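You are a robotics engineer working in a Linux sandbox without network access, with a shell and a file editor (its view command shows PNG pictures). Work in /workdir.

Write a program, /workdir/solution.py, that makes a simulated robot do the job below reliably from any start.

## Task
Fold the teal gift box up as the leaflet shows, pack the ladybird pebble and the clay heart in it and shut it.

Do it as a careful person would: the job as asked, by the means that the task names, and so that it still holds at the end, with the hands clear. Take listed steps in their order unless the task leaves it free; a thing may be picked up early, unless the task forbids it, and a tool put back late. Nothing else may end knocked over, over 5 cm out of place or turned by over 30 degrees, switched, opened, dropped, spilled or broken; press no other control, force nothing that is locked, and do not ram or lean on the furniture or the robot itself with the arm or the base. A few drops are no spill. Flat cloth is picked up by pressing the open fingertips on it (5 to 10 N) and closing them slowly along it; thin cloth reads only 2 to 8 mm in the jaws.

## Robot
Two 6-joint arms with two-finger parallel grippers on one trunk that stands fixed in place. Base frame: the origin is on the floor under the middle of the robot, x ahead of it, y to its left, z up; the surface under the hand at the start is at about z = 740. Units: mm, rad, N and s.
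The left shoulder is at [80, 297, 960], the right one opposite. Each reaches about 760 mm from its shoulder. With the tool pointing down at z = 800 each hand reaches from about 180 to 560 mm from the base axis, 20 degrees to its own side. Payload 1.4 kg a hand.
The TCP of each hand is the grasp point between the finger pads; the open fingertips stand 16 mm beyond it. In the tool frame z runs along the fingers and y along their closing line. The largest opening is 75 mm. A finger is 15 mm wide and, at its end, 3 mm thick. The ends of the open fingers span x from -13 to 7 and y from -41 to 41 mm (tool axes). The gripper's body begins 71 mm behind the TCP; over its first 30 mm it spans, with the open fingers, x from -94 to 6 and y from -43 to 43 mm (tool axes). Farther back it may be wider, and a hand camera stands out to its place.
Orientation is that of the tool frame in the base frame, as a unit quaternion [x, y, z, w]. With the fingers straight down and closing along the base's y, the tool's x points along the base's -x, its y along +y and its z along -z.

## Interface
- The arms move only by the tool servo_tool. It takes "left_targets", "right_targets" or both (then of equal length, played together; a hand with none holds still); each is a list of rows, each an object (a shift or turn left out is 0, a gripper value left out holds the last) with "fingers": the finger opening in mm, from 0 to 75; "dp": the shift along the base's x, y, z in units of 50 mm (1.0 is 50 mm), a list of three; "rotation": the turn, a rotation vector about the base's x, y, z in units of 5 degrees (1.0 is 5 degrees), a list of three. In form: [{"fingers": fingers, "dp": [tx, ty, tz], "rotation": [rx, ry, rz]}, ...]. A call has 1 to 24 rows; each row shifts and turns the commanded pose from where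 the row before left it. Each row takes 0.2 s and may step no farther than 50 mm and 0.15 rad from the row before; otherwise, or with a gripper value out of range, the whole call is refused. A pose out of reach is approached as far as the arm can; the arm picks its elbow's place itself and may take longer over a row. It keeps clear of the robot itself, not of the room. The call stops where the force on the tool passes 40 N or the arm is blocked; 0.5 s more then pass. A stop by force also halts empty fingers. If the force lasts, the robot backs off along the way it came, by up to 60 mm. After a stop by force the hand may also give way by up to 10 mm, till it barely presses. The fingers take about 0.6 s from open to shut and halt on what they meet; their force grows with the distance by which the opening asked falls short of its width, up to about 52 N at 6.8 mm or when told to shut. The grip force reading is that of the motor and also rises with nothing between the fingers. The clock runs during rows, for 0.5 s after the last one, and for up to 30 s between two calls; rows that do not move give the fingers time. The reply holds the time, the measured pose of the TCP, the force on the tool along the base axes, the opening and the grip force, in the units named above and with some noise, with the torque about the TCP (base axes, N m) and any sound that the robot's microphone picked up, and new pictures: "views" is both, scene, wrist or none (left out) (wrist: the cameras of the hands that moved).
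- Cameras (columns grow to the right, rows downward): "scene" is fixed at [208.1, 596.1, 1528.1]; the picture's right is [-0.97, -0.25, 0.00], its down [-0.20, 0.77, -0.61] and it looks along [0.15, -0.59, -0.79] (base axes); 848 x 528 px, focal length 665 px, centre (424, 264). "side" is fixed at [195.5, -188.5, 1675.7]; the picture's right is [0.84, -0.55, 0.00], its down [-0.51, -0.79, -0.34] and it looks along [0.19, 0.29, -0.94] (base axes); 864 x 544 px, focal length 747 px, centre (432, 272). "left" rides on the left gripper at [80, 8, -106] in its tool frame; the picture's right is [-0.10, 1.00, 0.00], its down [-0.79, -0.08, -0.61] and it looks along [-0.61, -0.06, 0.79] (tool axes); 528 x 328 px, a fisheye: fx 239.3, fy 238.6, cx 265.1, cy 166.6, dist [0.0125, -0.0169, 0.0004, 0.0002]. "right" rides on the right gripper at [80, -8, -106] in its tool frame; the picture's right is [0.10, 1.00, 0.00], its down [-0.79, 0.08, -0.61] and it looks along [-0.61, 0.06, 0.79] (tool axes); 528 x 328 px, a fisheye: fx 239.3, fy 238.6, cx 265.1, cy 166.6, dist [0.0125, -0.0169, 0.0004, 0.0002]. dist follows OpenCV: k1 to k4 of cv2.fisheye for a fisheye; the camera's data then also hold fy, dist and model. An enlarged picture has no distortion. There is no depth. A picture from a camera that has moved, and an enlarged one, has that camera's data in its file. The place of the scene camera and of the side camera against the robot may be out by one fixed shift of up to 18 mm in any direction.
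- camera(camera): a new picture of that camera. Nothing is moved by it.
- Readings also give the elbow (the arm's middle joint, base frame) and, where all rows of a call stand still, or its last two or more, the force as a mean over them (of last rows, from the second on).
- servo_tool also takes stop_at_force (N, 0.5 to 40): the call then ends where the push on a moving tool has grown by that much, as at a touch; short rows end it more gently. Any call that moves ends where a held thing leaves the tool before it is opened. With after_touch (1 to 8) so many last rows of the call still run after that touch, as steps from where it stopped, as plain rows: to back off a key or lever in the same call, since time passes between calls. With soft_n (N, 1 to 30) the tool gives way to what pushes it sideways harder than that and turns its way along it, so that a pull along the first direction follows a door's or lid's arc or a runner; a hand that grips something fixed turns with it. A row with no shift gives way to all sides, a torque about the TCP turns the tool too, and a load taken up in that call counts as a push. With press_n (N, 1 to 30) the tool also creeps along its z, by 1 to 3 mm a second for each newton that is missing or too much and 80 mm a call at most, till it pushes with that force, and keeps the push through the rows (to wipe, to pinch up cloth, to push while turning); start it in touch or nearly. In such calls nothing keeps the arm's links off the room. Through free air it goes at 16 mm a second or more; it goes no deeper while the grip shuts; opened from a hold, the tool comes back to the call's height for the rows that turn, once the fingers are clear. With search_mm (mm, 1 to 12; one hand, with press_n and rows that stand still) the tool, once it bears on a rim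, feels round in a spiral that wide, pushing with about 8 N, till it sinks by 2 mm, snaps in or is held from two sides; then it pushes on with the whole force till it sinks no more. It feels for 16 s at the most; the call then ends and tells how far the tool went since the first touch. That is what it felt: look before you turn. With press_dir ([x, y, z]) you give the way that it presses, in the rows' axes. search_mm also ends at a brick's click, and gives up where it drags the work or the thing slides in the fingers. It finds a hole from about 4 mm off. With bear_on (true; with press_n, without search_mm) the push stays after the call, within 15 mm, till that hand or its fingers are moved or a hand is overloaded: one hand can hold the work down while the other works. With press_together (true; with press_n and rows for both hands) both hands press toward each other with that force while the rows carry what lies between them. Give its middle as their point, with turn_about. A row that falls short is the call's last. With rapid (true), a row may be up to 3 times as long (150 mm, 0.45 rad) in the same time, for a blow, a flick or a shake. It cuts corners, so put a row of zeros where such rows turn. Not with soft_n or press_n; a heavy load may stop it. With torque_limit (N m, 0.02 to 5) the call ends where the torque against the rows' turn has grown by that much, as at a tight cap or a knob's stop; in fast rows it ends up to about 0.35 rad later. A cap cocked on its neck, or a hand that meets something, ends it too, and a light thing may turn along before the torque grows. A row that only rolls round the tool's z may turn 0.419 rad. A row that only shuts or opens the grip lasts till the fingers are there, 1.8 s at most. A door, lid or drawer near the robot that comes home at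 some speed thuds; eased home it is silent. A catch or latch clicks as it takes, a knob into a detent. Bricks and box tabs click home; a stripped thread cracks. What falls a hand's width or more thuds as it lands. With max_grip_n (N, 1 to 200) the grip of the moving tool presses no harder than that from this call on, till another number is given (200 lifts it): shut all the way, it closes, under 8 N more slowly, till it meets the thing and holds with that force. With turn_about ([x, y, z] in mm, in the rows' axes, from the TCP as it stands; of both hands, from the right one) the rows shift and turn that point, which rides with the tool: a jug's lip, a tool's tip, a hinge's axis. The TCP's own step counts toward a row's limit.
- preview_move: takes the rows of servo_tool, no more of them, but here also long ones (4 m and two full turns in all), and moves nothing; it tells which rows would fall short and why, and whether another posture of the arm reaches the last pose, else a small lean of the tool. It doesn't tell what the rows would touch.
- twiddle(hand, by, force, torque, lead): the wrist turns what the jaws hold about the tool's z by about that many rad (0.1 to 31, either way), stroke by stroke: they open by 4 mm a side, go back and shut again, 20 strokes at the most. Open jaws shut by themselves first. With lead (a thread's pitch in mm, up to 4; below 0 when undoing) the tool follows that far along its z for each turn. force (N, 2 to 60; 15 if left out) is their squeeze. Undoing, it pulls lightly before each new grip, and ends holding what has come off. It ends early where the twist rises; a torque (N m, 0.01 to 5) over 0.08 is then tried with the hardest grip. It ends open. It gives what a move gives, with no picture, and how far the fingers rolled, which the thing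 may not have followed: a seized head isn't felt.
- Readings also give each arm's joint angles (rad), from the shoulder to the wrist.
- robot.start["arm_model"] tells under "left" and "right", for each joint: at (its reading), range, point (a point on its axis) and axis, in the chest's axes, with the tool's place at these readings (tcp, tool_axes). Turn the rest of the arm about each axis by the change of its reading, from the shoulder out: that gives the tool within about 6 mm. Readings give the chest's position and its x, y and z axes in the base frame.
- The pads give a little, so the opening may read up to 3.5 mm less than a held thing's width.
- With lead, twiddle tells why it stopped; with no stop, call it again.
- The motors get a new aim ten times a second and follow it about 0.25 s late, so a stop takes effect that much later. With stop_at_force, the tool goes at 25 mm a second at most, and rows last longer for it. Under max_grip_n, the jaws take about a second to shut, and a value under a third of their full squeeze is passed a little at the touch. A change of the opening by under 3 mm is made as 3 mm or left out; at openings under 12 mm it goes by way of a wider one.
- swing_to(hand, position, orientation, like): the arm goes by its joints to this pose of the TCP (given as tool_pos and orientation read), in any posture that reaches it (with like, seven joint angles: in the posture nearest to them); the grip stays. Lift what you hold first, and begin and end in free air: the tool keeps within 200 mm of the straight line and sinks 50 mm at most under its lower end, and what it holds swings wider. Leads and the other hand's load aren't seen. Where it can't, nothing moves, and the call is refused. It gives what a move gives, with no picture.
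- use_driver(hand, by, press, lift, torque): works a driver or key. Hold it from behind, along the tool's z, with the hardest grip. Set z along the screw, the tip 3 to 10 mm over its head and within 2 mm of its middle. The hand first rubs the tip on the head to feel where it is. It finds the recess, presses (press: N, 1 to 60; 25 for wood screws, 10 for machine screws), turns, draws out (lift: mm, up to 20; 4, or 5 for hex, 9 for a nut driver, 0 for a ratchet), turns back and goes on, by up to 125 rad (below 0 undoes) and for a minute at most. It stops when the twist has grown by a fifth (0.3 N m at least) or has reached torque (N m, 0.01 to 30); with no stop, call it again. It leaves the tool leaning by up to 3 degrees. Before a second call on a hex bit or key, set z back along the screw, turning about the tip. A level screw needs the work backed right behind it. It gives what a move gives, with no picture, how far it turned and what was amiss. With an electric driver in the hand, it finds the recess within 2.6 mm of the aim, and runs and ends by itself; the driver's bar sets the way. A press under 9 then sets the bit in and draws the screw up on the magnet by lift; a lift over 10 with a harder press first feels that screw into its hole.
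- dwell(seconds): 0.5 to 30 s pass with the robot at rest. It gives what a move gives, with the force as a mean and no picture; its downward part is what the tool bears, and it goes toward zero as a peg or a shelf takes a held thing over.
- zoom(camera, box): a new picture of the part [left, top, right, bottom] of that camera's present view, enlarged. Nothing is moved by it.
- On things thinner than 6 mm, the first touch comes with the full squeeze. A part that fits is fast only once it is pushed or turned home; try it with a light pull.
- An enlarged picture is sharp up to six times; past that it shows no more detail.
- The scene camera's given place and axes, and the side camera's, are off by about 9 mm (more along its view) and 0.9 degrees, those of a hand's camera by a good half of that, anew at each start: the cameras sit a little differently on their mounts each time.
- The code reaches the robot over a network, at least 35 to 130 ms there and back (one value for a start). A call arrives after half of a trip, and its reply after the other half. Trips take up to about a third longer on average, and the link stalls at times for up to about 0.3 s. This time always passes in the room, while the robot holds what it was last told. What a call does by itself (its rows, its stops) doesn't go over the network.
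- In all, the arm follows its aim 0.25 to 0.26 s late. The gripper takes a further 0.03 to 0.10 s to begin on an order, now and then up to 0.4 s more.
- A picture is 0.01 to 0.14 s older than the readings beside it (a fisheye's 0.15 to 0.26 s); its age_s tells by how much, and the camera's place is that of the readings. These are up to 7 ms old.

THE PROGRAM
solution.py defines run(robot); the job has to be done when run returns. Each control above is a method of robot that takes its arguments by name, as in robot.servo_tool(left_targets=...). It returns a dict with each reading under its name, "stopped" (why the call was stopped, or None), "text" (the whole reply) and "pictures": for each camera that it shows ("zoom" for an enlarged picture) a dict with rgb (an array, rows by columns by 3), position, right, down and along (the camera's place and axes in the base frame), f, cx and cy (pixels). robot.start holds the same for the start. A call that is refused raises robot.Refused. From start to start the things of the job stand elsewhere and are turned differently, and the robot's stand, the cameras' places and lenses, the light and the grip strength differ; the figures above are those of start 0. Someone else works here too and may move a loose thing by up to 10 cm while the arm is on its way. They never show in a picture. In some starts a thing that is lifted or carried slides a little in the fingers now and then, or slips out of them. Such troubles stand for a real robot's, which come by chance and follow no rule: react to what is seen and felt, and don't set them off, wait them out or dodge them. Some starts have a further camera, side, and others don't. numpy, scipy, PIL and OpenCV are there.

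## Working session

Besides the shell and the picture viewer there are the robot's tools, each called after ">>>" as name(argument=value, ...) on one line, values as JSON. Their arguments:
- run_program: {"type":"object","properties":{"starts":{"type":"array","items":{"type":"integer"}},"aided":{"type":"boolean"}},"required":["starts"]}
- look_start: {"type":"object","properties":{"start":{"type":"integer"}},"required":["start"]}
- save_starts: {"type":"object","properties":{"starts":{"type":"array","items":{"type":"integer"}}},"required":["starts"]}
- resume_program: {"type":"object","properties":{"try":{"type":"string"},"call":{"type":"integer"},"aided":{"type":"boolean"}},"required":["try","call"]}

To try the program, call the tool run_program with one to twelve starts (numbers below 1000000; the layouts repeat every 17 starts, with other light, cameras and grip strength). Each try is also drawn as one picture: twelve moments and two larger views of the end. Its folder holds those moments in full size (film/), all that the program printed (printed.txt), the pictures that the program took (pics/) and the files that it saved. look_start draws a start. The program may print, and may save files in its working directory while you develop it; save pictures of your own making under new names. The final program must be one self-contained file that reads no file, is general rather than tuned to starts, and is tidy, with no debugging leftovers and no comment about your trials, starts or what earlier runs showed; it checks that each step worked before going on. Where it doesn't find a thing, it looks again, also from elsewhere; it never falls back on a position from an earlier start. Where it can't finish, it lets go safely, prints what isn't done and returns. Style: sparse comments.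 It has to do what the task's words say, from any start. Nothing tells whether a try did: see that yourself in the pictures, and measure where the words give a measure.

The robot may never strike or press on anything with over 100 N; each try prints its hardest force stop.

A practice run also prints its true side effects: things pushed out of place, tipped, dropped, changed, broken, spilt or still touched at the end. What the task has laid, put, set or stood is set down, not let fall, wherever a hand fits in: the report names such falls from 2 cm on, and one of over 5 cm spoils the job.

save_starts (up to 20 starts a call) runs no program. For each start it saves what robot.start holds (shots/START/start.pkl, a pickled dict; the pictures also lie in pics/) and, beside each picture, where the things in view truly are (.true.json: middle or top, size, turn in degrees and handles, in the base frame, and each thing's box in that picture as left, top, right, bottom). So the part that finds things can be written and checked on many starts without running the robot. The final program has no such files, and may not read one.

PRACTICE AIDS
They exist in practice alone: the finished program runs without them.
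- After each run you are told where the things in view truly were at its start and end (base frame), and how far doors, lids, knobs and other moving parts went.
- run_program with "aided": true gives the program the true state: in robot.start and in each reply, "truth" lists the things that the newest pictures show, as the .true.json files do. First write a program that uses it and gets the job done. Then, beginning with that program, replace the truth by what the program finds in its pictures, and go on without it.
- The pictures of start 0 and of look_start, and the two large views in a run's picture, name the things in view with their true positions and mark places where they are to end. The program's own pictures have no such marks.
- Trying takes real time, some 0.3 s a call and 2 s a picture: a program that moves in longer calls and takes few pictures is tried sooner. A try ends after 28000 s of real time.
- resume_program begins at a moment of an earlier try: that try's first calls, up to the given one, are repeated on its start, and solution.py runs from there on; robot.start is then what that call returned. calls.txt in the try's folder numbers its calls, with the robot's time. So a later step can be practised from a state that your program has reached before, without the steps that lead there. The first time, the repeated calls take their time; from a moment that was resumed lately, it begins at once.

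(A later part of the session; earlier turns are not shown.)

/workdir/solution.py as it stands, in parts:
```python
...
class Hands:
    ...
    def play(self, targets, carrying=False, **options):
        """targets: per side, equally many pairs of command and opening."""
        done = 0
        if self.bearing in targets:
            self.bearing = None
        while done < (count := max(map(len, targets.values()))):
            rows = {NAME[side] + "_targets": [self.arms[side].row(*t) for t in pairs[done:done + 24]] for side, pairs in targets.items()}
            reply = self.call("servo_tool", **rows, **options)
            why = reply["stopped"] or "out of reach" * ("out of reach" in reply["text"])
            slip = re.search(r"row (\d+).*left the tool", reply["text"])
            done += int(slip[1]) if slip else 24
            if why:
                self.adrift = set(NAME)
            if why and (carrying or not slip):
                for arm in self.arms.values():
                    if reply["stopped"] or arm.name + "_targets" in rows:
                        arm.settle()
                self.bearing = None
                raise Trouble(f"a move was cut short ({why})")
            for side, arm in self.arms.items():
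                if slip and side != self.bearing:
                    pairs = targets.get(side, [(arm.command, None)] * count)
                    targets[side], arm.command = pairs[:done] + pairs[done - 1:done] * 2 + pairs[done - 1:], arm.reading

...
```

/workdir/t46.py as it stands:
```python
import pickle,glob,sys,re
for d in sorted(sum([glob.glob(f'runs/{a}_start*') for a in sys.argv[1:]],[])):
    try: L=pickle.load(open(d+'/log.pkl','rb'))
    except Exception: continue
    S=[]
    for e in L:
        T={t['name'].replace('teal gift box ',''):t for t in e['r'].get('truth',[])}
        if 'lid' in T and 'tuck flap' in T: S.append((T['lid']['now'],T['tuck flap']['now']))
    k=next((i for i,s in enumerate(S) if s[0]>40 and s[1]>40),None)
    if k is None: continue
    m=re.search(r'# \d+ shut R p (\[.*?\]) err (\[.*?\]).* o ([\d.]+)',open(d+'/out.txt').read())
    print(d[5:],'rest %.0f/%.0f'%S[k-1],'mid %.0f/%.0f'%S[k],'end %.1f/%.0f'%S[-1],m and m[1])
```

>>> run_program(starts=[62,63,64,65,66,67,68,69,70], aided=true)

```text
start 62: the program ran to its end; ended at 1019 s after 589 calls; force stops 0; side effects: none; picture: runs/135_start62/film.png
truly, at the start (base frame, mm): teal gift box middle [487.0, 58.0, 741.0], turned -80.0 degrees; ladybird pebble middle [484.0, 374.0, 751.0], turned 109.0 degrees; teal gift box inside top [491.0, 59.0, 743.0], turned -80.0 degrees; clay heart middle [560.0, -196.0, 748.0], turned -106.0 degrees; teal gift box left front ear middle [393.0, 144.0, 741.0], turned to -0.0 degrees (shut 90.0, open 0.0); teal gift box front wall middle [409.0, 44.0, 741.0], turned to 0.0 degrees (shut 90.0, open 0.0); white one-by-four window frame middle [472.0, -393.0, 761.0], turned 93.0 degrees; black one-by-two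 brick middle [468.0, -474.0, 752.0], turned -88.0 degrees; teal gift box left outer wall middle [467.0, 170.0, 741.0], turned to -0.0 degrees (shut 90.0, open 0.0); teal gift box left wall top middle [462.0, 204.0, 741.0], turned to -0.0 degrees (shut 90.0, open 0.0); teal gift box left inner wall middle [456.0, 236.0, 741.0], turned to -0.0 degrees (shut 90.0, open 0.0); teal gift box right front ear middle [428.0, -55.0, 741.0], turned to -0.0 degrees (shut 90.0, open 0.0); teal gift box left back ear middle [546.0, 171.0, 741.0], turned to 0.0 degrees (shut 90.0, open 0.0); orange three-by-eight building plate middle [549.0, -425.0, 745.0], turned 89.0 degrees; teal gift box back wall middle [566.0, 72.0, 741.0], turned to -0.0 degrees (shut 90.0, open 0.0); teal gift box right outer wall middle [507.0, -54.0, 741.0], turned to -0.0 degrees (shut 90.0, open 0.0)
truly, at the end (base frame, mm): teal gift box middle [428.0, 10.0, 741.0], turned -88.0 degrees; ladybird pebble middle [428.0, 36.0, 754.0], turned -178.0 degrees; teal gift box inside top [432.0, 10.0, 743.0], turned -88.0 degrees; clay heart middle [430.0, -22.0, 751.0], turned -40.0 degrees; teal gift box left wall top middle [425.0, 90.0, 802.0], turned to 92.8 degrees (shut 90.0, open 0.0); teal gift box right wall top middle [431.0, -70.0, 802.0], turned to 91.3 degrees (shut 90.0, open 0.0); teal gift box left front ear middle [397.0, 89.0, 771.0], turned to 89.4 degrees (shut 90.0, open 0.0); teal gift box left outer wall middle [425.0, 94.0, 772.0], turned to 89.6 degrees (shut 90.0, open 0.0); teal gift box left inner wall middle [425.0, 87.0, 773.0], turned to 86.5 degrees (shut 90.0, open 0.0); teal gift box left lid wing middle [427.0, 81.0, 778.0], turned to 94.1 degrees (shut 90.0, open 0.0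); teal gift box right front ear middle [403.0, -71.0, 771.0], turned to 89.6 degrees (shut 90.0, open 0.0); teal gift box right outer wall middle [431.0, -73.0, 772.0], turned to 89.6 degrees (shut 90.0, open 0.0); teal gift box left back ear middle [452.0, 91.0, 770.0], turned to 90.0 degrees (shut 90.0, open 0.0); white one-by-four window frame middle [472.0, -393.0, 761.0], turned 93.0 degrees; teal gift box right inner wall middle [431.0, -66.0, 773.0], turned to 88.1 degrees (shut 90.0, open 0.0); teal gift box right lid wing middle [432.0, -60.0, 778.0], turned to 94.9 degrees (shut 90.0, open 0.0)
truly, parts that move: teal gift box left front ear turns from 90 (shut) to 0 (open) degrees: -0 at the start, -0 to 171.3 on the way, 89.4 at the end; teal gift box front wall turns from 90 (shut) to 0 (open) degrees: 0 at the start, 0 to 124.7 on the way, 89.2 at the end; teal gift box left outer wall turns from 90 (shut) to 0 (open) degrees: -0 at the start, -1.5 to 90.4 on the way, 89.6 at the end; teal gift box left wall top turns from 90 (shut) to 0 (open) degrees: -0 at the start, -0.3 to 94.1 on the way, 92.8 at the end; teal gift box left inner wall turns from 90 (shut) to 0 (open) degrees: -0 at the start, -0 to 137.3 on the way, 86.5 at the end; teal gift box right front ear turns from 90 (shut) to 0 (open) degrees: -0 at the start, -0 to 172 on the way, 89.6 at the end; teal gift box left back ear turns from 90 (shut) to 0 (open) degrees: 0 at the start, -0.5 to 172 on the way, 90 at the end; teal gift box back wall turns from 90 (shut) to 0 (open) degrees: -0 at the start, -0 to 93.1 on the way, 91.2 at the end

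start 63: the program ran to its end; ended at 1123 s after 636 calls; force stops 2, the hardest at 64 N; side effects: none; picture: runs/135_start63/film.png
truly, at the start (base frame, mm): teal gift box middle [323.0, -4.0, 741.0], turned -64.0 degrees; ladybird pebble middle [442.0, 220.0, 751.0], turned 170.0 degrees; teal gift box inside top [326.0, -2.0, 743.0], turned -64.0 degrees; clay heart middle [434.0, -254.0, 748.0], turned -10.0 degrees; teal gift box left back ear middle [349.0, 121.0, 741.0], turned to 0.0 degrees (shut 90.0, open 0.0); teal gift box left lid wing middle [423.0, 149.0, 741.0], turned to 0.0 degrees (shut 90.0, open 0.0); teal gift box left wall top middle [258.0, 129.0, 741.0], turned to -0.0 degrees (shut 90.0, open 0.0); teal gift box left inner wall middle [244.0, 158.0, 741.0], turned to -0.0 degrees (shut 90.0, open 0.0); teal gift box left outer wall middle [273.0, 98.0, 741.0], turned to -0.0 degrees (shut 90.0, open 0.0); teal gift box back wall middle [394.0, 31.0, 741.0], turned to -0.0 degrees (shut 90.0, open 0.0); teal gift box lid middle [464.0, 65.0, 741.0], turned to -0.0 degrees (shut 90.0, open 0.0); teal gift box right front ear middle [297.0, -129.0, 741.0], turned to -0.0 degrees (shut 90.0, open 0.0); teal gift box left front ear middle [208.0, 53.0, 741.0], turned to -0.0 degrees (shut 90.0, open 0.0); teal gift box tuck flap middle [531.0, 97.0, 741.0], turned to -0.0 degrees (shut 90.0, open 0.0); teal gift box right outer wall middle [372.0, -107.0, 741.0], turned to -0.0 degrees (shut 90.0, open 0.0); teal gift box right wall top middle [387.0, -137.0, 741.0], turned to -0.0 degrees (shut 90.0, open 0.0)
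truly, at the end (base frame, mm): teal gift box middle [423.0, 3.0, 741.0], turned -89.0 degrees; ladybird pebble middle [423.0, 29.0, 754.0], turned 176.0 degrees; teal gift box inside top [427.0, 3.0, 743.0], turned -89.0 degrees; clay heart middle [424.0, -28.0, 751.0], turned -42.0 degrees; teal gift box left wall top middle [422.0, 83.0, 802.0], turned to 92.7 degrees (shut 90.0, open 0.0); teal gift box right wall top middle [424.0, -77.0, 802.0], turned to 91.2 degrees (shut 90.0, open 0.0); teal gift box right front ear middle [396.0, -78.0, 771.0], turned to 89.4 degrees (shut 90.0, open 0.0); teal gift box left front ear middle [394.0, 82.0, 771.0], turned to 90.0 degrees (shut 90.0, open 0.0); teal gift box left outer wall middle [422.0, 86.0, 772.0], turned to 89.6 degrees (shut 90.0, open 0.0); teal gift box right outer wall middle [425.0, -81.0, 772.0], turned to 89.5 degrees (shut 90.0, open 0.0); teal gift box left inner wall middle [422.0, 79.0, 773.0], turned to 86.6 degrees (shut 90.0, open 0.0); teal gift box right inner wall middle [424.0, -73.0, 773.0], turned to 88.1 degrees (shut 90.0, open 0.0); teal gift box left lid wing middle [424.0, 73.0, 778.0], turned to 94.2 degrees (shut 90.0, open 0.0); teal gift box right lid wing middle [426.0, -67.0, 778.0], turned to 95.3 degrees (shut 90.0, open 0.0); teal gift box left back ear middle [449.0, 83.0, 770.0], turned to 90.1 degrees (shut 90.0, open 0.0); teal gift box right back ear middle [451.0, -77.0, 770.0], turned to 89.4 degrees (shut 90.0, open 0.0)
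truly, parts that move: teal gift box left back ear turns from 90 (shut) to 0 (open) degrees: 0 at the start, -0.8 to 168.8 on the way, 90.1 at the end; teal gift box left lid wing turns from 90 (shut) to 0 (open) degrees: 0 at the start, -4.7 to 162.5 on the way, 94.2 at the end; teal gift box left wall top turns from 90 (shut) to 0 (open) degrees: -0 at the start, -0.4 to 94.1 on the way, 92.7 at the end; teal gift box left inner wall turns from 90 (shut) to 0 (open) degrees: -0 at the start, -0 to 137.8 on the way, 86.6 at the end; teal gift box left outer wall turns from 90 (shut) to 0 (open) degrees: -0 at the start, -1.1 to 90.5 on the way, 89.6 at the end; teal gift box back wall turns from 90 (shut) to 0 (open) degrees: -0 at the start, -0 to 93 on the way, 91.2 at the end; teal gift box lid turns from 90 (shut) to 0 (open) degrees: -0 at the start, -3.7 to 91.5 on the way, 91.5 at the end; teal gift box right front ear turns from 90 (shut) to 0 (open) degrees: -0 at the start, -0 to 172 on the way, 89.4 at the end

start 64: the program ran to its end; ended at 1052 s after 614 calls; force stops 0; side effects: none; picture: runs/135_start64/film.png
truly, at the start (base frame, mm): teal gift box middle [411.0, -40.0, 741.0], turned 98.0 degrees; ladybird pebble middle [541.0, 274.0, 751.0], turned 123.0 degrees; teal gift box inside top [407.0, -40.0, 743.0], turned 98.0 degrees; clay heart middle [537.0, -362.0, 748.0], turned -79.0 degrees; teal gift box right back ear middle [320.0, 50.0, 741.0], turned to 0.0 degrees (shut 90.0, open 0.0); teal gift box right wall top middle [391.0, 107.0, 741.0], turned to -0.0 degrees (shut 90.0, open 0.0); teal gift box right inner wall middle [386.0, 139.0, 741.0], turned to -0.0 degrees (shut 90.0, open 0.0); teal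 gift box right outer wall middle [395.0, 73.0, 741.0], turned to -0.0 degrees (shut 90.0, open 0.0); teal gift box right lid wing middle [243.0, 31.0, 741.0], turned to 0.0 degrees (shut 90.0, open 0.0); teal gift box left lid wing middle [269.0, -155.0, 741.0], turned to 0.0 degrees (shut 90.0, open 0.0); teal gift box left back ear middle [348.0, -151.0, 741.0], turned to 0.0 degrees (shut 90.0, open 0.0); teal gift box back wall middle [333.0, -51.0, 741.0], turned to -0.0 degrees (shut 90.0, open 0.0); teal gift box right front ear middle [474.0, 71.0, 741.0], turned to -0.0 degrees (shut 90.0, open 0.0); teal gift box lid middle [255.0, -62.0, 741.0], turned to -0.0 degrees (shut 90.0, open 0.0); teal gift box left outer wall middle [427.0, -153.0, 741.0], turned to -0.0 degrees (shut 90.0, open 0.0); teal gift box tuck flap middle [182.0, -72.0, 741.0], turned to -0.0 degrees (shut 90.0, open 0.0)
truly, at the end (base frame, mm): teal gift box middle [421.0, -1.0, 741.0], turned -89.0 degrees; ladybird pebble middle [424.0, 24.0, 754.0], turned 175.0 degrees; teal gift box left wall top middle [420.0, 79.0, 802.0], turned to 90.9 degrees (shut 90.0, open 0.0); teal gift box right wall top middle [421.0, -81.0, 802.0], turned to 90.5 degrees (shut 90.0, open 0.0); teal gift box left front ear middle [392.0, 79.0, 771.0], turned to 89.9 degrees (shut 90.0, open 0.0); teal gift box left outer wall middle [420.0, 83.0, 772.0], turned to 89.6 degrees (shut 90.0, open 0.0); teal gift box right outer wall middle [421.0, -84.0, 772.0], turned to 89.5 degrees (shut 90.0, open 0.0); teal gift box left inner wall middle [420.0, 76.0, 773.0], turned to 88.5 degrees (shut 90.0, open 0.0); teal gift box left lid wing middle [422.0, 70.0, 778.0], turned to 93.1 degrees (shut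 90.0, open 0.0); teal gift box right inner wall middle [421.0, -77.0, 773.0], turned to 88.8 degrees (shut 90.0, open 0.0); teal gift box right lid wing middle [423.0, -71.0, 778.0], turned to 94.7 degrees (shut 90.0, open 0.0); teal gift box left back ear middle [447.0, 79.0, 770.0], turned to 89.9 degrees (shut 90.0, open 0.0); teal gift box right back ear middle [448.0, -81.0, 770.0], turned to 89.4 degrees (shut 90.0, open 0.0); teal gift box lid middle [421.0, -1.0, 800.0], turned to 91.5 degrees (shut 90.0, open 0.0); teal gift box front wall middle [371.0, -1.0, 772.0], turned to 89.2 degrees (shut 90.0, open 0.0); teal gift box tuck flap middle [374.0, -1.0, 771.0], turned to 88.1 degrees (shut 90.0, open 0.0)
truly, parts that move: teal gift box right back ear turns from 90 (shut) to 0 (open) degrees: 0 at the start, -0.7 to 162.9 on the way, 89.4 at the end; teal gift box right wall top turns from 90 (shut) to 0 (open) degrees: -0 at the start, -0 to 94.1 on the way, 90.5 at the end; teal gift box right inner wall turns from 90 (shut) to 0 (open) degrees: -0 at the start, -0 to 137.1 on the way, 88.8 at the end; teal gift box right outer wall turns from 90 (shut) to 0 (open) degrees: -0 at the start, -0.1 to 90.5 on the way, 89.5 at the end; teal gift box right lid wing turns from 90 (shut) to 0 (open) degrees: 0 at the start, 0 to 163.9 on the way, 94.7 at the end; teal gift box left lid wing turns from 90 (shut) to 0 (open) degrees: 0 at the start, -1 to 159.7 on the way, 93.1 at the end; teal gift box left back ear turns from 90 (shut) to 0 (open) degrees: 0 at the start, -0.7 to 168.9 on the way, 89.9 at the end; teal gift box back wall turns from 90 (shut) to 0 (open) degrees: -0 at the start, -0 to 93 on the way, 91.2 at the end

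start 65: the program ran to its end; ended at 1062 s after 619 calls; force stops 0; side effects: none; picture: runs/135_start65/film.png
truly, at the start (base frame, mm): teal gift box middle [399.0, 114.0, 741.0], turned -90.0 degrees; ladybird pebble middle [596.0, 260.0, 751.0], turned -159.0 degrees; teal gift box inside top [403.0, 114.0, 743.0], turned -90.0 degrees; clay heart middle [479.0, -266.0, 748.0], turned 64.0 degrees; teal gift box right inner wall middle [399.0, -67.0, 741.0], turned to -0.0 degrees (shut 90.0, open 0.0); teal gift box right wall top middle [399.0, -34.0, 741.0], turned to -0.0 degrees (shut 90.0, open 0.0); teal gift box right front ear middle [321.0, 13.0, 741.0], turned to -0.0 degrees (shut 90.0, open 0.0); teal gift box right outer wall middle [399.0, 0.0, 741.0], turned to -0.0 degrees (shut 90.0, open 0.0); teal gift box right back ear middle [477.0, 13.0, 741.0], turned to 0.0 degrees (shut 90.0, open 0.0); teal gift box front wall middle [320.0, 114.0, 741.0], turned to 0.0 degrees (shut 90.0, open 0.0); painting block middle [498.0, 695.0, 750.0], turned -90.0 degrees; teal gift box right lid wing middle [556.0, 19.0, 741.0], turned to 0.0 degrees (shut 90.0, open 0.0); neptune ball middle [573.0, 663.0, 781.0], turned -170.0 degrees; teal gift box back wall middle [479.0, 114.0, 741.0], turned to -0.0 degrees (shut 90.0, open 0.0); teal gift box left inner wall middle [400.0, 295.0, 741.0], turned to -0.0 degrees (shut 90.0, open 0.0); teal gift box left wall top middle [400.0, 262.0, 741.0], turned to -0.0 degrees (shut 90.0, open 0.0)
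truly, at the end (base frame, mm): teal gift box middle [438.0, 7.0, 741.0], turned -90.0 degrees; ladybird pebble middle [439.0, 32.0, 754.0], turned -176.0 degrees; teal gift box inside top [442.0, 7.0, 743.0], turned -90.0 degrees; clay heart middle [438.0, -24.0, 751.0], turned -40.0 degrees; teal gift box left wall top middle [438.0, 87.0, 802.0], turned to 91.5 degrees (shut 90.0, open 0.0); teal gift box right wall top middle [438.0, -74.0, 802.0], turned to 92.3 degrees (shut 90.0, open 0.0); teal gift box left front ear middle [410.0, 87.0, 771.0], turned to 90.0 degrees (shut 90.0, open 0.0); teal gift box left outer wall middle [438.0, 90.0, 772.0], turned to 89.6 degrees (shut 90.0, open 0.0); teal gift box left inner wall middle [438.0, 83.0, 773.0], turned to 87.8 degrees (shut 90.0, open 0.0); teal gift box right front ear middle [410.0, -73.0, 771.0], turned to 89.4 degrees (shut 90.0, open 0.0); teal gift box right outer wall middle [438.0, -77.0, 772.0], turned to 89.6 degrees (shut 90.0, open 0.0); teal gift box left lid wing middle [440.0, 77.0, 778.0], turned to 93.6 degrees (shut 90.0, open 0.0); teal gift box left back ear middle [465.0, 87.0, 770.0], turned to 90.1 degrees (shut 90.0, open 0.0); teal gift box right inner wall middle [438.0, -70.0, 773.0], turned to 87.0 degrees (shut 90.0, open 0.0); teal gift box right lid wing middle [440.0, -64.0, 778.0], turned to 94.6 degrees (shut 90.0, open 0.0); teal gift box right back ear middle [466.0, -73.0, 770.0], turned to 89.4 degrees (shut 90.0, open 0.0)
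truly, parts that move: teal gift box right inner wall turns from 90 (shut) to 0 (open) degrees: -0 at the start, -0 to 137 on the way, 87 at the end; teal gift box right wall top turns from 90 (shut) to 0 (open) degrees: -0 at the start, -0 to 94 on the way, 92.3 at the end; teal gift box right front ear turns from 90 (shut) to 0 (open) degrees: -0 at the start, -0 to 171.7 on the way, 89.4 at the end; teal gift box right outer wall turns from 90 (shut) to 0 (open) degrees: -0 at the start, -0.1 to 90.5 on the way, 89.6 at the end; teal gift box right back ear turns from 90 (shut) to 0 (open) degrees: 0 at the start, -0.7 to 165.3 on the way, 89.4 at the end; teal gift box front wall turns from 90 (shut) to 0 (open) degrees: 0 at the start, 0 to 126.1 on the way, 89.2 at the end; teal gift box right lid wing turns from 90 (shut) to 0 (open) degrees: 0 at the start, 0 to 172 on the way, 94.6 at the end; teal gift box back wall turns from 90 (shut) to 0 (open) degrees: -0 at the start, -0 to 93 on the way, 91.2 at the end

start 66: the program ran to its end; ended at 1023 s after 599 calls; force stops 0; side effects: none; picture: runs/135_start66/film.png
truly, at the start (base frame, mm): teal gift box middle [329.0, -65.0, 741.0], turned -66.0 degrees; ladybird pebble middle [378.0, 255.0, 751.0], turned -70.0 degrees; teal gift box inside top [333.0, -63.0, 743.0], turned -66.0 degrees; clay heart middle [424.0, -325.0, 748.0], turned -148.0 degrees; teal gift box left wall top middle [268.0, 70.0, 741.0], turned to -0.0 degrees (shut 90.0, open 0.0); teal gift box left outer wall middle [282.0, 39.0, 741.0], turned to -0.0 degrees (shut 90.0, open 0.0); teal gift box left inner wall middle [255.0, 100.0, 741.0], turned to -0.0 degrees (shut 90.0, open 0.0); teal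 gift box right front ear middle [300.0, -189.0, 741.0], turned to -0.0 degrees (shut 90.0, open 0.0); teal gift box right wall top middle [390.0, -199.0, 741.0], turned to -0.0 degrees (shut 90.0, open 0.0); teal gift box right outer wall middle [376.0, -168.0, 741.0], turned to -0.0 degrees (shut 90.0, open 0.0); teal gift box left front ear middle [216.0, -4.0, 741.0], turned to -0.0 degrees (shut 90.0, open 0.0); teal gift box right inner wall middle [403.0, -229.0, 741.0], turned to -0.0 degrees (shut 90.0, open 0.0); teal gift box left back ear middle [359.0, 60.0, 741.0], turned to 0.0 degrees (shut 90.0, open 0.0); teal gift box front wall middle [257.0, -97.0, 741.0], turned to 0.0 degrees (shut 90.0, open 0.0); teal gift box back wall middle [402.0, -32.0, 741.0], turned to -0.0 degrees (shut 90.0, open 0.0); teal gift box right back ear middle [442.0, -125.0, 741.0], turned to 0.0 degrees (shut 90.0, open 0.0)
truly, at the end (base frame, mm): teal gift box middle [427.0, -8.0, 741.0], turned -89.0 degrees; ladybird pebble middle [424.0, 17.0, 754.0], turned 4.0 degrees; teal gift box inside top [431.0, -8.0, 743.0], turned -89.0 degrees; clay heart middle [428.0, -28.0, 751.0], turned 139.0 degrees; teal gift box left wall top middle [425.0, 72.0, 802.0], turned to 92.8 degrees (shut 90.0, open 0.0); teal gift box right wall top middle [429.0, -88.0, 802.0], turned to 92.5 degrees (shut 90.0, open 0.0); teal gift box left outer wall middle [425.0, 76.0, 772.0], turned to 89.6 degrees (shut 90.0, open 0.0); teal gift box left front ear middle [397.0, 72.0, 771.0], turned to 90.0 degrees (shut 90.0, open 0.0); teal gift box right front ear middle [401.0, -88.0, 771.0], turned to 89.5 degrees (shut 90.0, open 0.0); teal gift box right outer wall middle [429.0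, -91.0, 772.0], turned to 89.6 degrees (shut 90.0, open 0.0); teal gift box left inner wall middle [425.0, 69.0, 773.0], turned to 86.5 degrees (shut 90.0, open 0.0); teal gift box left lid wing middle [427.0, 63.0, 778.0], turned to 93.8 degrees (shut 90.0, open 0.0); teal gift box right inner wall middle [429.0, -84.0, 773.0], turned to 86.8 degrees (shut 90.0, open 0.0); teal gift box left back ear middle [452.0, 73.0, 770.0], turned to 90.0 degrees (shut 90.0, open 0.0); teal gift box right lid wing middle [430.0, -78.0, 778.0], turned to 95.2 degrees (shut 90.0, open 0.0); teal gift box right back ear middle [456.0, -87.0, 770.0], turned to 89.4 degrees (shut 90.0, open 0.0)
truly, parts that move: teal gift box left wall top turns from 90 (shut) to 0 (open) degrees: -0 at the start, -0.4 to 94.2 on the way, 92.8 at the end; teal gift box left outer wall turns from 90 (shut) to 0 (open) degrees: -0 at the start, -1 to 90.5 on the way, 89.6 at the end; teal gift box left inner wall turns from 90 (shut) to 0 (open) degrees: -0 at the start, -0 to 138.5 on the way, 86.5 at the end; teal gift box right front ear turns from 90 (shut) to 0 (open) degrees: -0 at the start, -0 to 172 on the way, 89.5 at the end; teal gift box right wall top turns from 90 (shut) to 0 (open) degrees: -0 at the start, -0.1 to 95 on the way, 92.5 at the end; teal gift box right outer wall turns from 90 (shut) to 0 (open) degrees: -0 at the start, -0.1 to 90.5 on the way, 89.6 at the end; teal gift box left front ear turns from 90 (shut) to 0 (open) degrees: -0 at the start, -0 to 172 on the way, 90 at the end; teal gift box right inner wall turns from 90 (shut) to 0 (open) degrees: -0 at the start, -0 to 138.4 on the way, 86.8 at the end

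start 67: the program ran to its end; ended at 1245 s after 723 calls; force stops 3, the hardest at 44 N; side effects: none; picture: runs/135_start67/film.png
truly, at the start (base frame, mm): teal gift box middle [510.0, 73.0, 741.0], turned 116.0 degrees; ladybird pebble middle [507.0, 266.0, 751.0], turned 7.0 degrees; teal gift box inside top [506.0, 71.0, 743.0], turned 116.0 degrees; clay heart middle [466.0, -190.0, 748.0], turned -73.0 degrees; mercury ball middle [473.0, 663.0, 773.0], turned -170.0 degrees; teal gift box tuck flap middle [302.0, -29.0, 741.0], turned to -0.0 degrees (shut 90.0, open 0.0); teal gift box left lid wing middle [410.0, -81.0, 741.0], turned to 0.0 degrees (shut 90.0, open 0.0); teal gift box lid middle [368.0, 4.0, 741.0], turned to -0.0 degrees (shut 90.0, open 0.0); teal gift box left back ear middle [484.0, -52.0, 741.0], turned to 0.0 degrees (shut 90.0, open 0.0); teal gift box back wall middle [438.0, 38.0, 741.0], turned to -0.0 degrees (shut 90.0, open 0.0); teal gift box right lid wing middle [327.0, 89.0, 741.0], turned to 0.0 degrees (shut 90.0, open 0.0); painting block middle [548.0, 695.0, 750.0], turned -90.0 degrees; teal gift box right back ear middle [395.0, 130.0, 741.0], turned to 0.0 degrees (shut 90.0, open 0.0); teal gift box left outer wall middle [560.0, -30.0, 741.0], turned to -0.0 degrees (shut 90.0, open 0.0); neptune ball middle [623.0, 663.0, 781.0], turned -170.0 degrees; teal gift box left wall top middle [574.0, -60.0, 741.0], turned to -0.0 degrees (shut 90.0, open 0.0)
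truly, at the end (base frame, mm): teal gift box middle [430.0, 0.0, 741.0], turned -91.0 degrees; ladybird pebble middle [429.0, 24.0, 754.0], turned 1.0 degrees; teal gift box inside top [434.0, 0.0, 743.0], turned -91.0 degrees; clay heart middle [429.0, -32.0, 751.0], turned -45.0 degrees; teal gift box left wall top middle [431.0, 80.0, 802.0], turned to 92.8 degrees (shut 90.0, open 0.0); teal gift box right wall top middle [429.0, -81.0, 803.0], turned to 89.9 degrees (shut 90.0, open 0.0); teal gift box left front ear middle [403.0, 80.0, 771.0], turned to 90.0 degrees (shut 90.0, open 0.0); teal gift box left outer wall middle [431.0, 83.0, 772.0], turned to 89.6 degrees (shut 90.0, open 0.0); teal gift box left inner wall middle [431.0, 76.0, 773.0], turned to 86.6 degrees (shut 90.0, open 0.0); teal gift box right front ear middle [401.0, -80.0, 771.0], turned to 89.4 degrees (shut 90.0, open 0.0); teal gift box right outer wall middle [429.0, -84.0, 772.0], turned to 89.5 degrees (shut 90.0, open 0.0); teal gift box left lid wing middle [432.0, 70.0, 778.0], turned to 95.2 degrees (shut 90.0, open 0.0); teal gift box left back ear middle [458.0, 79.0, 770.0], turned to 90.0 degrees (shut 90.0, open 0.0); teal gift box right inner wall middle [429.0, -77.0, 773.0], turned to 89.4 degrees (shut 90.0, open 0.0); teal gift box right lid wing middle [431.0, -70.0, 778.0], turned to 95.6 degrees (shut 90.0, open 0.0); teal gift box right back ear middle [456.0, -81.0, 770.0], turned to 89.4 degrees (shut 90.0, open 0.0)
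truly, parts that move: teal gift box tuck flap turns from 90 (shut) to 0 (open) degrees: -0 at the start, -0 to 122.9 on the way, 88.1 at the end; teal gift box left lid wing turns from 90 (shut) to 0 (open) degrees: 0 at the start, -5.1 to 164 on the way, 95.2 at the end; teal gift box lid turns from 90 (shut) to 0 (open) degrees: -0 at the start, -4.5 to 91.5 on the way, 91.5 at the end; teal gift box left back ear turns from 90 (shut) to 0 (open) degrees: 0 at the start, -0.8 to 166.6 on the way, 90 at the end; teal gift box back wall turns from 90 (shut) to 0 (open) degrees: -0 at the start, -0 to 93 on the way, 91.2 at the end; teal gift box right lid wing turns from 90 (shut) to 0 (open) degrees: 0 at the start, -1.5 to 165.1 on the way, 95.6 at the end; teal gift box right back ear turns from 90 (shut) to 0 (open) degrees: 0 at the start, -0.8 to 167.4 on the way, 89.4 at the end; teal gift box left outer wall turns from 90 (shut) to 0 (open) degrees: -0 at the start, -0.8 to 90.5 on the way, 89.6 at the end

start 68: the program ran to its end; ended at 1052 s after 596 calls; force stops 0; side effects: none; picture: runs/135_start68/film.png
truly, at the start (base frame, mm): teal gift box middle [275.0, 98.0, 741.0], turned -55.0 degrees; ladybird pebble middle [363.0, 325.0, 751.0], turned -64.0 degrees; teal gift box inside top [279.0, 100.0, 743.0], turned -55.0 degrees; clay heart middle [402.0, -165.0, 748.0], turned -148.0 degrees; white one-by-four window frame middle [272.0, -443.0, 761.0], turned 93.0 degrees; teal gift box left back ear middle [282.0, 226.0, 741.0], turned to 0.0 degrees (shut 90.0, open 0.0); teal gift box left lid wing middle [351.0, 265.0, 741.0], turned to 0.0 degrees (shut 90.0, open 0.0); orange three-by-eight building plate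 middle [349.0, -475.0, 745.0], turned 89.0 degrees; black one-by-two brick middle [268.0, -524.0, 752.0], turned -88.0 degrees; pink two-by-three brick middle [424.0, -435.0, 752.0], turned -88.0 degrees; teal gift box left outer wall middle [210.0, 191.0, 741.0], turned to -0.0 degrees (shut 90.0, open 0.0); teal gift box left wall top middle [191.0, 219.0, 741.0], turned to -0.0 degrees (shut 90.0, open 0.0); teal gift box back wall middle [341.0, 143.0, 741.0], turned to -0.0 degrees (shut 90.0, open 0.0); teal gift box left inner wall middle [172.0, 246.0, 741.0], turned to -0.0 degrees (shut 90.0, open 0.0); teal gift box lid middle [405.0, 188.0, 741.0], turned to -0.0 degrees (shut 90.0, open 0.0); pink two-by-three brick middle [424.0, -512.0, 752.0], turned 89.0 degrees
truly, at the end (base frame, mm): teal gift box middle [438.0, 2.0, 741.0], turned -88.0 degrees; ladybird pebble middle [437.0, 27.0, 754.0], turned -3.0 degrees; teal gift box inside top [442.0, 3.0, 743.0], turned -88.0 degrees; clay heart middle [435.0, -16.0, 751.0], turned 139.0 degrees; teal gift box left wall top middle [436.0, 83.0, 803.0], turned to 88.1 degrees (shut 90.0, open 0.0); teal gift box right wall top middle [440.0, -78.0, 802.0], turned to 92.8 degrees (shut 90.0, open 0.0); teal gift box left front ear middle [408.0, 82.0, 771.0], turned to 89.9 degrees (shut 90.0, open 0.0); teal gift box left outer wall middle [436.0, 86.0, 772.0], turned to 89.6 degrees (shut 90.0, open 0.0); teal gift box right front ear middle [412.0, -78.0, 771.0], turned to 89.4 degrees (shut 90.0, open 0.0); teal gift box right outer wall middle [440.0, -81.0, 772.0], turned to 89.6 degrees (shut 90.0, open 0.0); teal gift box left inner wall middle [436.0, 79.0, 773.0], turned to 91.2 degrees (shut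 90.0, open 0.0); teal gift box left lid wing middle [438.0, 74.0, 778.0], turned to 92.5 degrees (shut 90.0, open 0.0); teal gift box right inner wall middle [440.0, -74.0, 773.0], turned to 86.6 degrees (shut 90.0, open 0.0); teal gift box right lid wing middle [441.0, -68.0, 778.0], turned to 94.8 degrees (shut 90.0, open 0.0); teal gift box left back ear middle [463.0, 83.0, 770.0], turned to 90.0 degrees (shut 90.0, open 0.0); teal gift box right back ear middle [467.0, -77.0, 770.0], turned to 89.4 degrees (shut 90.0, open 0.0)
truly, parts that move: teal gift box left back ear turns from 90 (shut) to 0 (open) degrees: 0 at the start, -0.8 to 168.3 on the way, 90 at the end; teal gift box left lid wing turns from 90 (shut) to 0 (open) degrees: 0 at the start, -0.3 to 159.4 on the way, 92.5 at the end; teal gift box left outer wall turns from 90 (shut) to 0 (open) degrees: -0 at the start, -1.2 to 90.5 on the way, 89.6 at the end; teal gift box left wall top turns from 90 (shut) to 0 (open) degrees: -0 at the start, -0.3 to 92.6 on the way, 88.1 at the end; teal gift box back wall turns from 90 (shut) to 0 (open) degrees: -0 at the start, -0 to 93 on the way, 91.2 at the end; teal gift box left inner wall turns from 90 (shut) to 0 (open) degrees: -0 at the start, -0 to 138.8 on the way, 91.2 at the end; teal gift box lid turns from 90 (shut) to 0 (open) degrees: -0 at the start, -3.8 to 91.5 on the way, 91.5 at the end; teal gift box tuck flap turns from 90 (shut) to 0 (open) degrees: -0 at the start, -0 to 121.2 on the way, 88.1 at the end

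start 69: the program ran to its end; ended at 1062 s after 622 calls; force stops 2, the hardest at 40 N; side effects: none; picture: runs/135_start69/film.png
truly, at the start (base frame, mm): teal gift box middle [481.0, 57.0, 741.0], turned -110.0 degrees; ladybird pebble middle [652.0, 219.0, 751.0], turned -163.0 degrees; teal gift box inside top [485.0, 56.0, 743.0], turned -110.0 degrees; clay heart middle [507.0, -321.0, 748.0], turned -128.0 degrees; white one-by-four window frame middle [422.0, -493.0, 761.0], turned 93.0 degrees; black one-by-two brick middle [418.0, -574.0, 752.0], turned -88.0 degrees; teal gift box front wall middle [406.0, 84.0, 741.0], turned to 0.0 degrees (shut 90.0, open 0.0); orange three-by-eight building plate middle [499.0, -525.0, 745.0], turned 89.0 degrees; teal gift box left front ear middle [442.0, 179.0, 741.0], turned to -0.0 degrees (shut 90.0, open 0.0); teal gift box right front ear middle [373.0, -12.0, 741.0], turned to -0.0 degrees (shut 90.0, open 0.0); teal gift box left outer wall middle [520.0, 164.0, 741.0], turned to -0.0 degrees (shut 90.0, open 0.0); pink two-by-three brick middle [574.0, -485.0, 752.0], turned -88.0 degrees; teal gift box left wall top middle [531.0, 196.0, 741.0], turned to -0.0 degrees (shut 90.0, open 0.0); teal gift box right outer wall middle [442.0, -50.0, 741.0], turned to -0.0 degrees (shut 90.0, open 0.0); pink two-by-three brick middle [573.0, -563.0, 752.0], turned 89.0 degrees; teal gift box left inner wall middle [542.0, 227.0, 741.0], turned to -0.0 degrees (shut 90.0, open 0.0)
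truly, at the end (base frame, mm): teal gift box middle [420.0, 3.0, 741.0], turned -90.0 degrees; ladybird pebble middle [416.0, 30.0, 754.0], turned 179.0 degrees; teal gift box inside top [424.0, 3.0, 743.0], turned -90.0 degrees; clay heart middle [420.0, -17.0, 751.0], turned 137.0 degrees; teal gift box left wall top middle [420.0, 84.0, 802.0], turned to 92.8 degrees (shut 90.0, open 0.0); teal gift box right wall top middle [421.0, -77.0, 803.0], turned to 90.3 degrees (shut 90.0, open 0.0); teal gift box left front ear middle [392.0, 83.0, 771.0], turned to 90.0 degrees (shut 90.0, open 0.0); teal gift box right front ear middle [393.0, -77.0, 771.0], turned to 89.4 degrees (shut 90.0, open 0.0); teal gift box left outer wall middle [420.0, 87.0, 772.0], turned to 89.6 degrees (shut 90.0, open 0.0); teal gift box right outer wall middle [421.0, -80.0, 772.0], turned to 89.5 degrees (shut 90.0, open 0.0); teal gift box left inner wall middle [420.0, 80.0, 773.0], turned to 86.5 degrees (shut 90.0, open 0.0); teal gift box right inner wall middle [421.0, -73.0, 773.0], turned to 89.0 degrees (shut 90.0, open 0.0); teal gift box left lid wing middle [422.0, 74.0, 778.0], turned to 94.3 degrees (shut 90.0, open 0.0); teal gift box right lid wing middle [422.0, -67.0, 778.0], turned to 94.6 degrees (shut 90.0, open 0.0); teal gift box left back ear middle [447.0, 83.0, 770.0], turned to 90.0 degrees (shut 90.0, open 0.0); teal gift box right back ear middle [448.0, -77.0, 770.0], turned to 89.4 degrees (shut 90.0, open 0.0)
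truly, parts that move: teal gift box front wall turns from 90 (shut) to 0 (open) degrees: 0 at the start, 0 to 123.5 on the way, 89.2 at the end; teal gift box left front ear turns from 90 (shut) to 0 (open) degrees: -0 at the start, -0 to 172 on the way, 90 at the end; teal gift box right front ear turns from 90 (shut) to 0 (open) degrees: -0 at the start, -0 to 171.8 on the way, 89.4 at the end; teal gift box left outer wall turns from 90 (shut) to 0 (open) degrees: -0 at the start, -1.8 to 90.5 on the way, 89.6 at the end; teal gift box left wall top turns from 90 (shut) to 0 (open) degrees: -0 at the start, -0.4 to 94.2 on the way, 92.8 at the end; teal gift box right outer wall turns from 90 (shut) to 0 (open) degrees: -0 at the start, -0.1 to 90.5 on the way, 89.5 at the end; teal gift box left inner wall turns from 90 (shut) to 0 (open) degrees: -0 at the start, -0 to 138.7 on the way, 86.5 at the end; teal gift box left back ear turns from 90 (shut) to 0 (open) degrees: 0 at the start, -0.7 to 163 on the way, 90 at the end

start 70: the program ran to its end; ended at 1049 s after 599 calls; force stops 1, the hardest at 40 N; side effects: none; picture: runs/135_start70/film.png
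truly, at the start (base frame, mm): teal gift box middle [276.0, 8.0, 741.0], turned -94.0 degrees; ladybird pebble middle [392.0, 143.0, 751.0], turned 69.0 degrees; teal gift box inside top [280.0, 8.0, 743.0], turned -94.0 degrees; clay heart middle [447.0, -345.0, 748.0], turned -122.0 degrees; white one-by-four window frame middle [272.0, -543.0, 761.0], turned 93.0 degrees; teal gift box left outer wall middle [284.0, 122.0, 741.0], turned to -0.0 degrees (shut 90.0, open 0.0); teal gift box left front ear middle [205.0, 115.0, 741.0], turned to -0.0 degrees (shut 90.0, open 0.0); teal gift box left wall top middle [287.0, 156.0, 741.0], turned to -0.0 degrees (shut 90.0, open 0.0); black one-by-two brick middle [268.0, -624.0, 752.0], turned -88.0 degrees; orange three-by-eight building plate middle [349.0, -575.0, 745.0], turned 89.0 degrees; teal gift box left inner wall middle [289.0, 188.0, 741.0], turned to -0.0 degrees (shut 90.0, open 0.0); teal gift box front wall middle [197.0, 14.0, 741.0], turned to 0.0 degrees (shut 90.0, open 0.0); teal gift box left back ear middle [361.0, 104.0, 741.0], turned to 0.0 degrees (shut 90.0, open 0.0); teal gift box back wall middle [356.0, 2.0, 741.0], turned to -0.0 degrees (shut 90.0, open 0.0); pink two-by-three brick middle [424.0, -535.0, 752.0], turned -88.0 degrees; pink two-by-three brick middle [423.0, -613.0, 752.0], turned 89.0 degrees
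truly, at the end (base frame, mm): teal gift box middle [426.0, -4.0, 741.0], turned -91.0 degrees; ladybird pebble middle [427.0, 20.0, 754.0], turned 177.0 degrees; teal gift box inside top [430.0, -4.0, 743.0], turned -91.0 degrees; clay heart middle [424.0, -23.0, 751.0], turned 137.0 degrees; teal gift box right wall top middle [425.0, -84.0, 802.0], turned to 91.5 degrees (shut 90.0, open 0.0); teal gift box left wall top middle [427.0, 76.0, 802.0], turned to 92.8 degrees (shut 90.0, open 0.0); teal gift box right front ear middle [397.0, -84.0, 771.0], turned to 89.4 degrees (shut 90.0, open 0.0); teal gift box right outer wall middle [425.0, -88.0, 772.0], turned to 89.5 degrees (shut 90.0, open 0.0); teal gift box left front ear middle [399.0, 76.0, 771.0], turned to 90.0 degrees (shut 90.0, open 0.0); teal gift box left outer wall middle [427.0, 79.0, 772.0], turned to 89.6 degrees (shut 90.0, open 0.0); teal gift box right inner wall middle [425.0, -80.0, 773.0], turned to 87.9 degrees (shut 90.0, open 0.0); teal gift box left inner wall middle [427.0, 72.0, 773.0], turned to 86.5 degrees (shut 90.0, open 0.0); teal gift box right lid wing middle [427.0, -74.0, 778.0], turned to 94.6 degrees (shut 90.0, open 0.0); teal gift box left lid wing middle [428.0, 66.0, 778.0], turned to 94.2 degrees (shut 90.0, open 0.0); teal gift box right back ear middle [452.0, -85.0, 770.0], turned to 89.4 degrees (shut 90.0, open 0.0); teal gift box left back ear middle [454.0, 75.0, 770.0], turned to 90.1 degrees (shut 90.0, open 0.0)
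truly, parts that move: teal gift box left outer wall turns from 90 (shut) to 0 (open) degrees: -0 at the start, -0.7 to 90.5 on the way, 89.6 at the end; teal gift box left front ear turns from 90 (shut) to 0 (open) degrees: -0 at the start, -0 to 169 on the way, 90 at the end; teal gift box left wall top turns from 90 (shut) to 0 (open) degrees: -0 at the start, -0.3 to 93.9 on the way, 92.8 at the end; teal gift box left inner wall turns from 90 (shut) to 0 (open) degrees: -0 at the start, -0 to 137 on the way, 86.5 at the end; teal gift box front wall turns from 90 (shut) to 0 (open) degrees: 0 at the start, 0 to 125.8 on the way, 89.2 at the end; teal gift box left back ear turns from 90 (shut) to 0 (open) degrees: 0 at the start, -0.6 to 169.4 on the way, 90.1 at the end; teal gift box back wall turns from 90 (shut) to 0 (open) degrees: -0 at the start, -0 to 93 on the way, 91.2 at the end; teal gift box left lid wing turns from 90 (shut) to 0 (open) degrees: 0 at the start, 0 to 162.7 on the way, 94.2 at the end
```

```bash
cd /workdir && cp bak/solution_116.py solution.py; python3 t46.py 135; python3 sm.py 135 '[0-9] tuck |turn_tuck|rouble|ROUBLE|ABORT|Error' 10 | sed -E 's/\[[^]]*\] ?//g; s/\|.*//; s/a move was cut short//; s/the force on the tool passed its limit//' | cut -c1-80
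```

```text
135_start62 rest 30/124 mid 42/122 end 91.5/88 [ -0.4 -15.2  74.6]
135_start63 rest 27/123 mid 42/120 end 91.5/88 [  1.3 -17.   72.8]
135_start64 rest 38/123 mid 51/124 end 91.5/88 [  0.3 -16.1  74.8]
135_start65 rest 33/120 mid 45/124 end 91.5/88 [  0.6 -17.3  74.7]
135_start66 rest 33/123 mid 46/122 end 91.5/88 [  0.5 -16.6  73.5]
135_start67 rest 34/123 mid 47/121 end 91.5/88 [ -0.1 -19.   70.6]
135_start68 rest 31/121 mid 45/121 end 91.5/88 [  1.4 -18.7  72.6]
135_start69 rest 30/124 mid 43/122 end 91.5/88 [ -0.3 -15.9  74.5]
135_start70 rest 28/122 mid 41/122 end 91.5/88 [  1.3 -23.4  67.6]
== runs/135_start62
502 tuck -88 0 tuck=106
508 turn_tuck tuck=60 
== runs/135_start63
trouble:  (stopped in row 3 (right hand):  at 40 N
548 tuck -89 0 tuck=105
555 turn_tuck tuck=60 
== runs/135_start64
527 tuck -89 0 tuck=101
533 turn_tuck back=90 tuck=56 
== runs/135_start65
trouble: the ladybird pebble wasn't caught
531 tuck -90 0 tuck=115
538 turn_tuck tuck=66 
== runs/135_start66
511 tuck -89 0 lid=3 tuck=111
518 turn_tuck back=90 tuck=62 
== runs/135_start67
636 tuck -90 0 lid=-3 tuck=112
642 turn_tuck back=90 tuck=65
== runs/135_start68
508 tuck -88 0 lid=-3 tuck=106
515 turn_tuck back=90 tuck=61 
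== runs/135_start69
535 tuck -90 0 lid=-3 tuck=110
541 turn_tuck back=90 tuck=63 
== runs/135_start70
511 tuck -91 0 tuck=105
518 turn_tuck back=90 tuck=59 
```

```bash
cd /workdir && ls && wc -l src/* solution.py && diff -rq src bak/src_135; ls runs | tail -5
```

```text
bak
build.sh
dev
dump.py
ed.py
ends.py
final.py
last.sh
lg.py
lk.py
mont.py
pics
runs
sh.sh
shots
sm.py
solution.py
src
start0
t1.py
t10.py
t11.py
t12.py
t13.py
t14.py
t15.py
t16.py
t17.py
t18.py
t19.py
t2.py
t20.py
t21.py
t22.py
t23.py
t24.py
t25.py
t26.py
t27.py
t28.py
t29.py
t3.py
t30.py
t31.py
t32.py
t33.py
t4.py
t40.py
t41.py
t42.py
t43.py
t44.py
t45.py
t46.py
t47.py
t5.py
t6.py
t7.py
t8.py
t9.py
tk.sh
v
   224 src/a_arm.py
    91 src/b_box.py
   176 src/c_view.py
    98 src/c_world.py
   169 src/d_hands.py
   171 src/d_sight.py
   345 src/e_job.py
   332 src/f_job.py
    12 src/g_run.py
  1542 solution.py
  3160 total
135_start66
135_start67
135_start68
135_start69
135_start70
```

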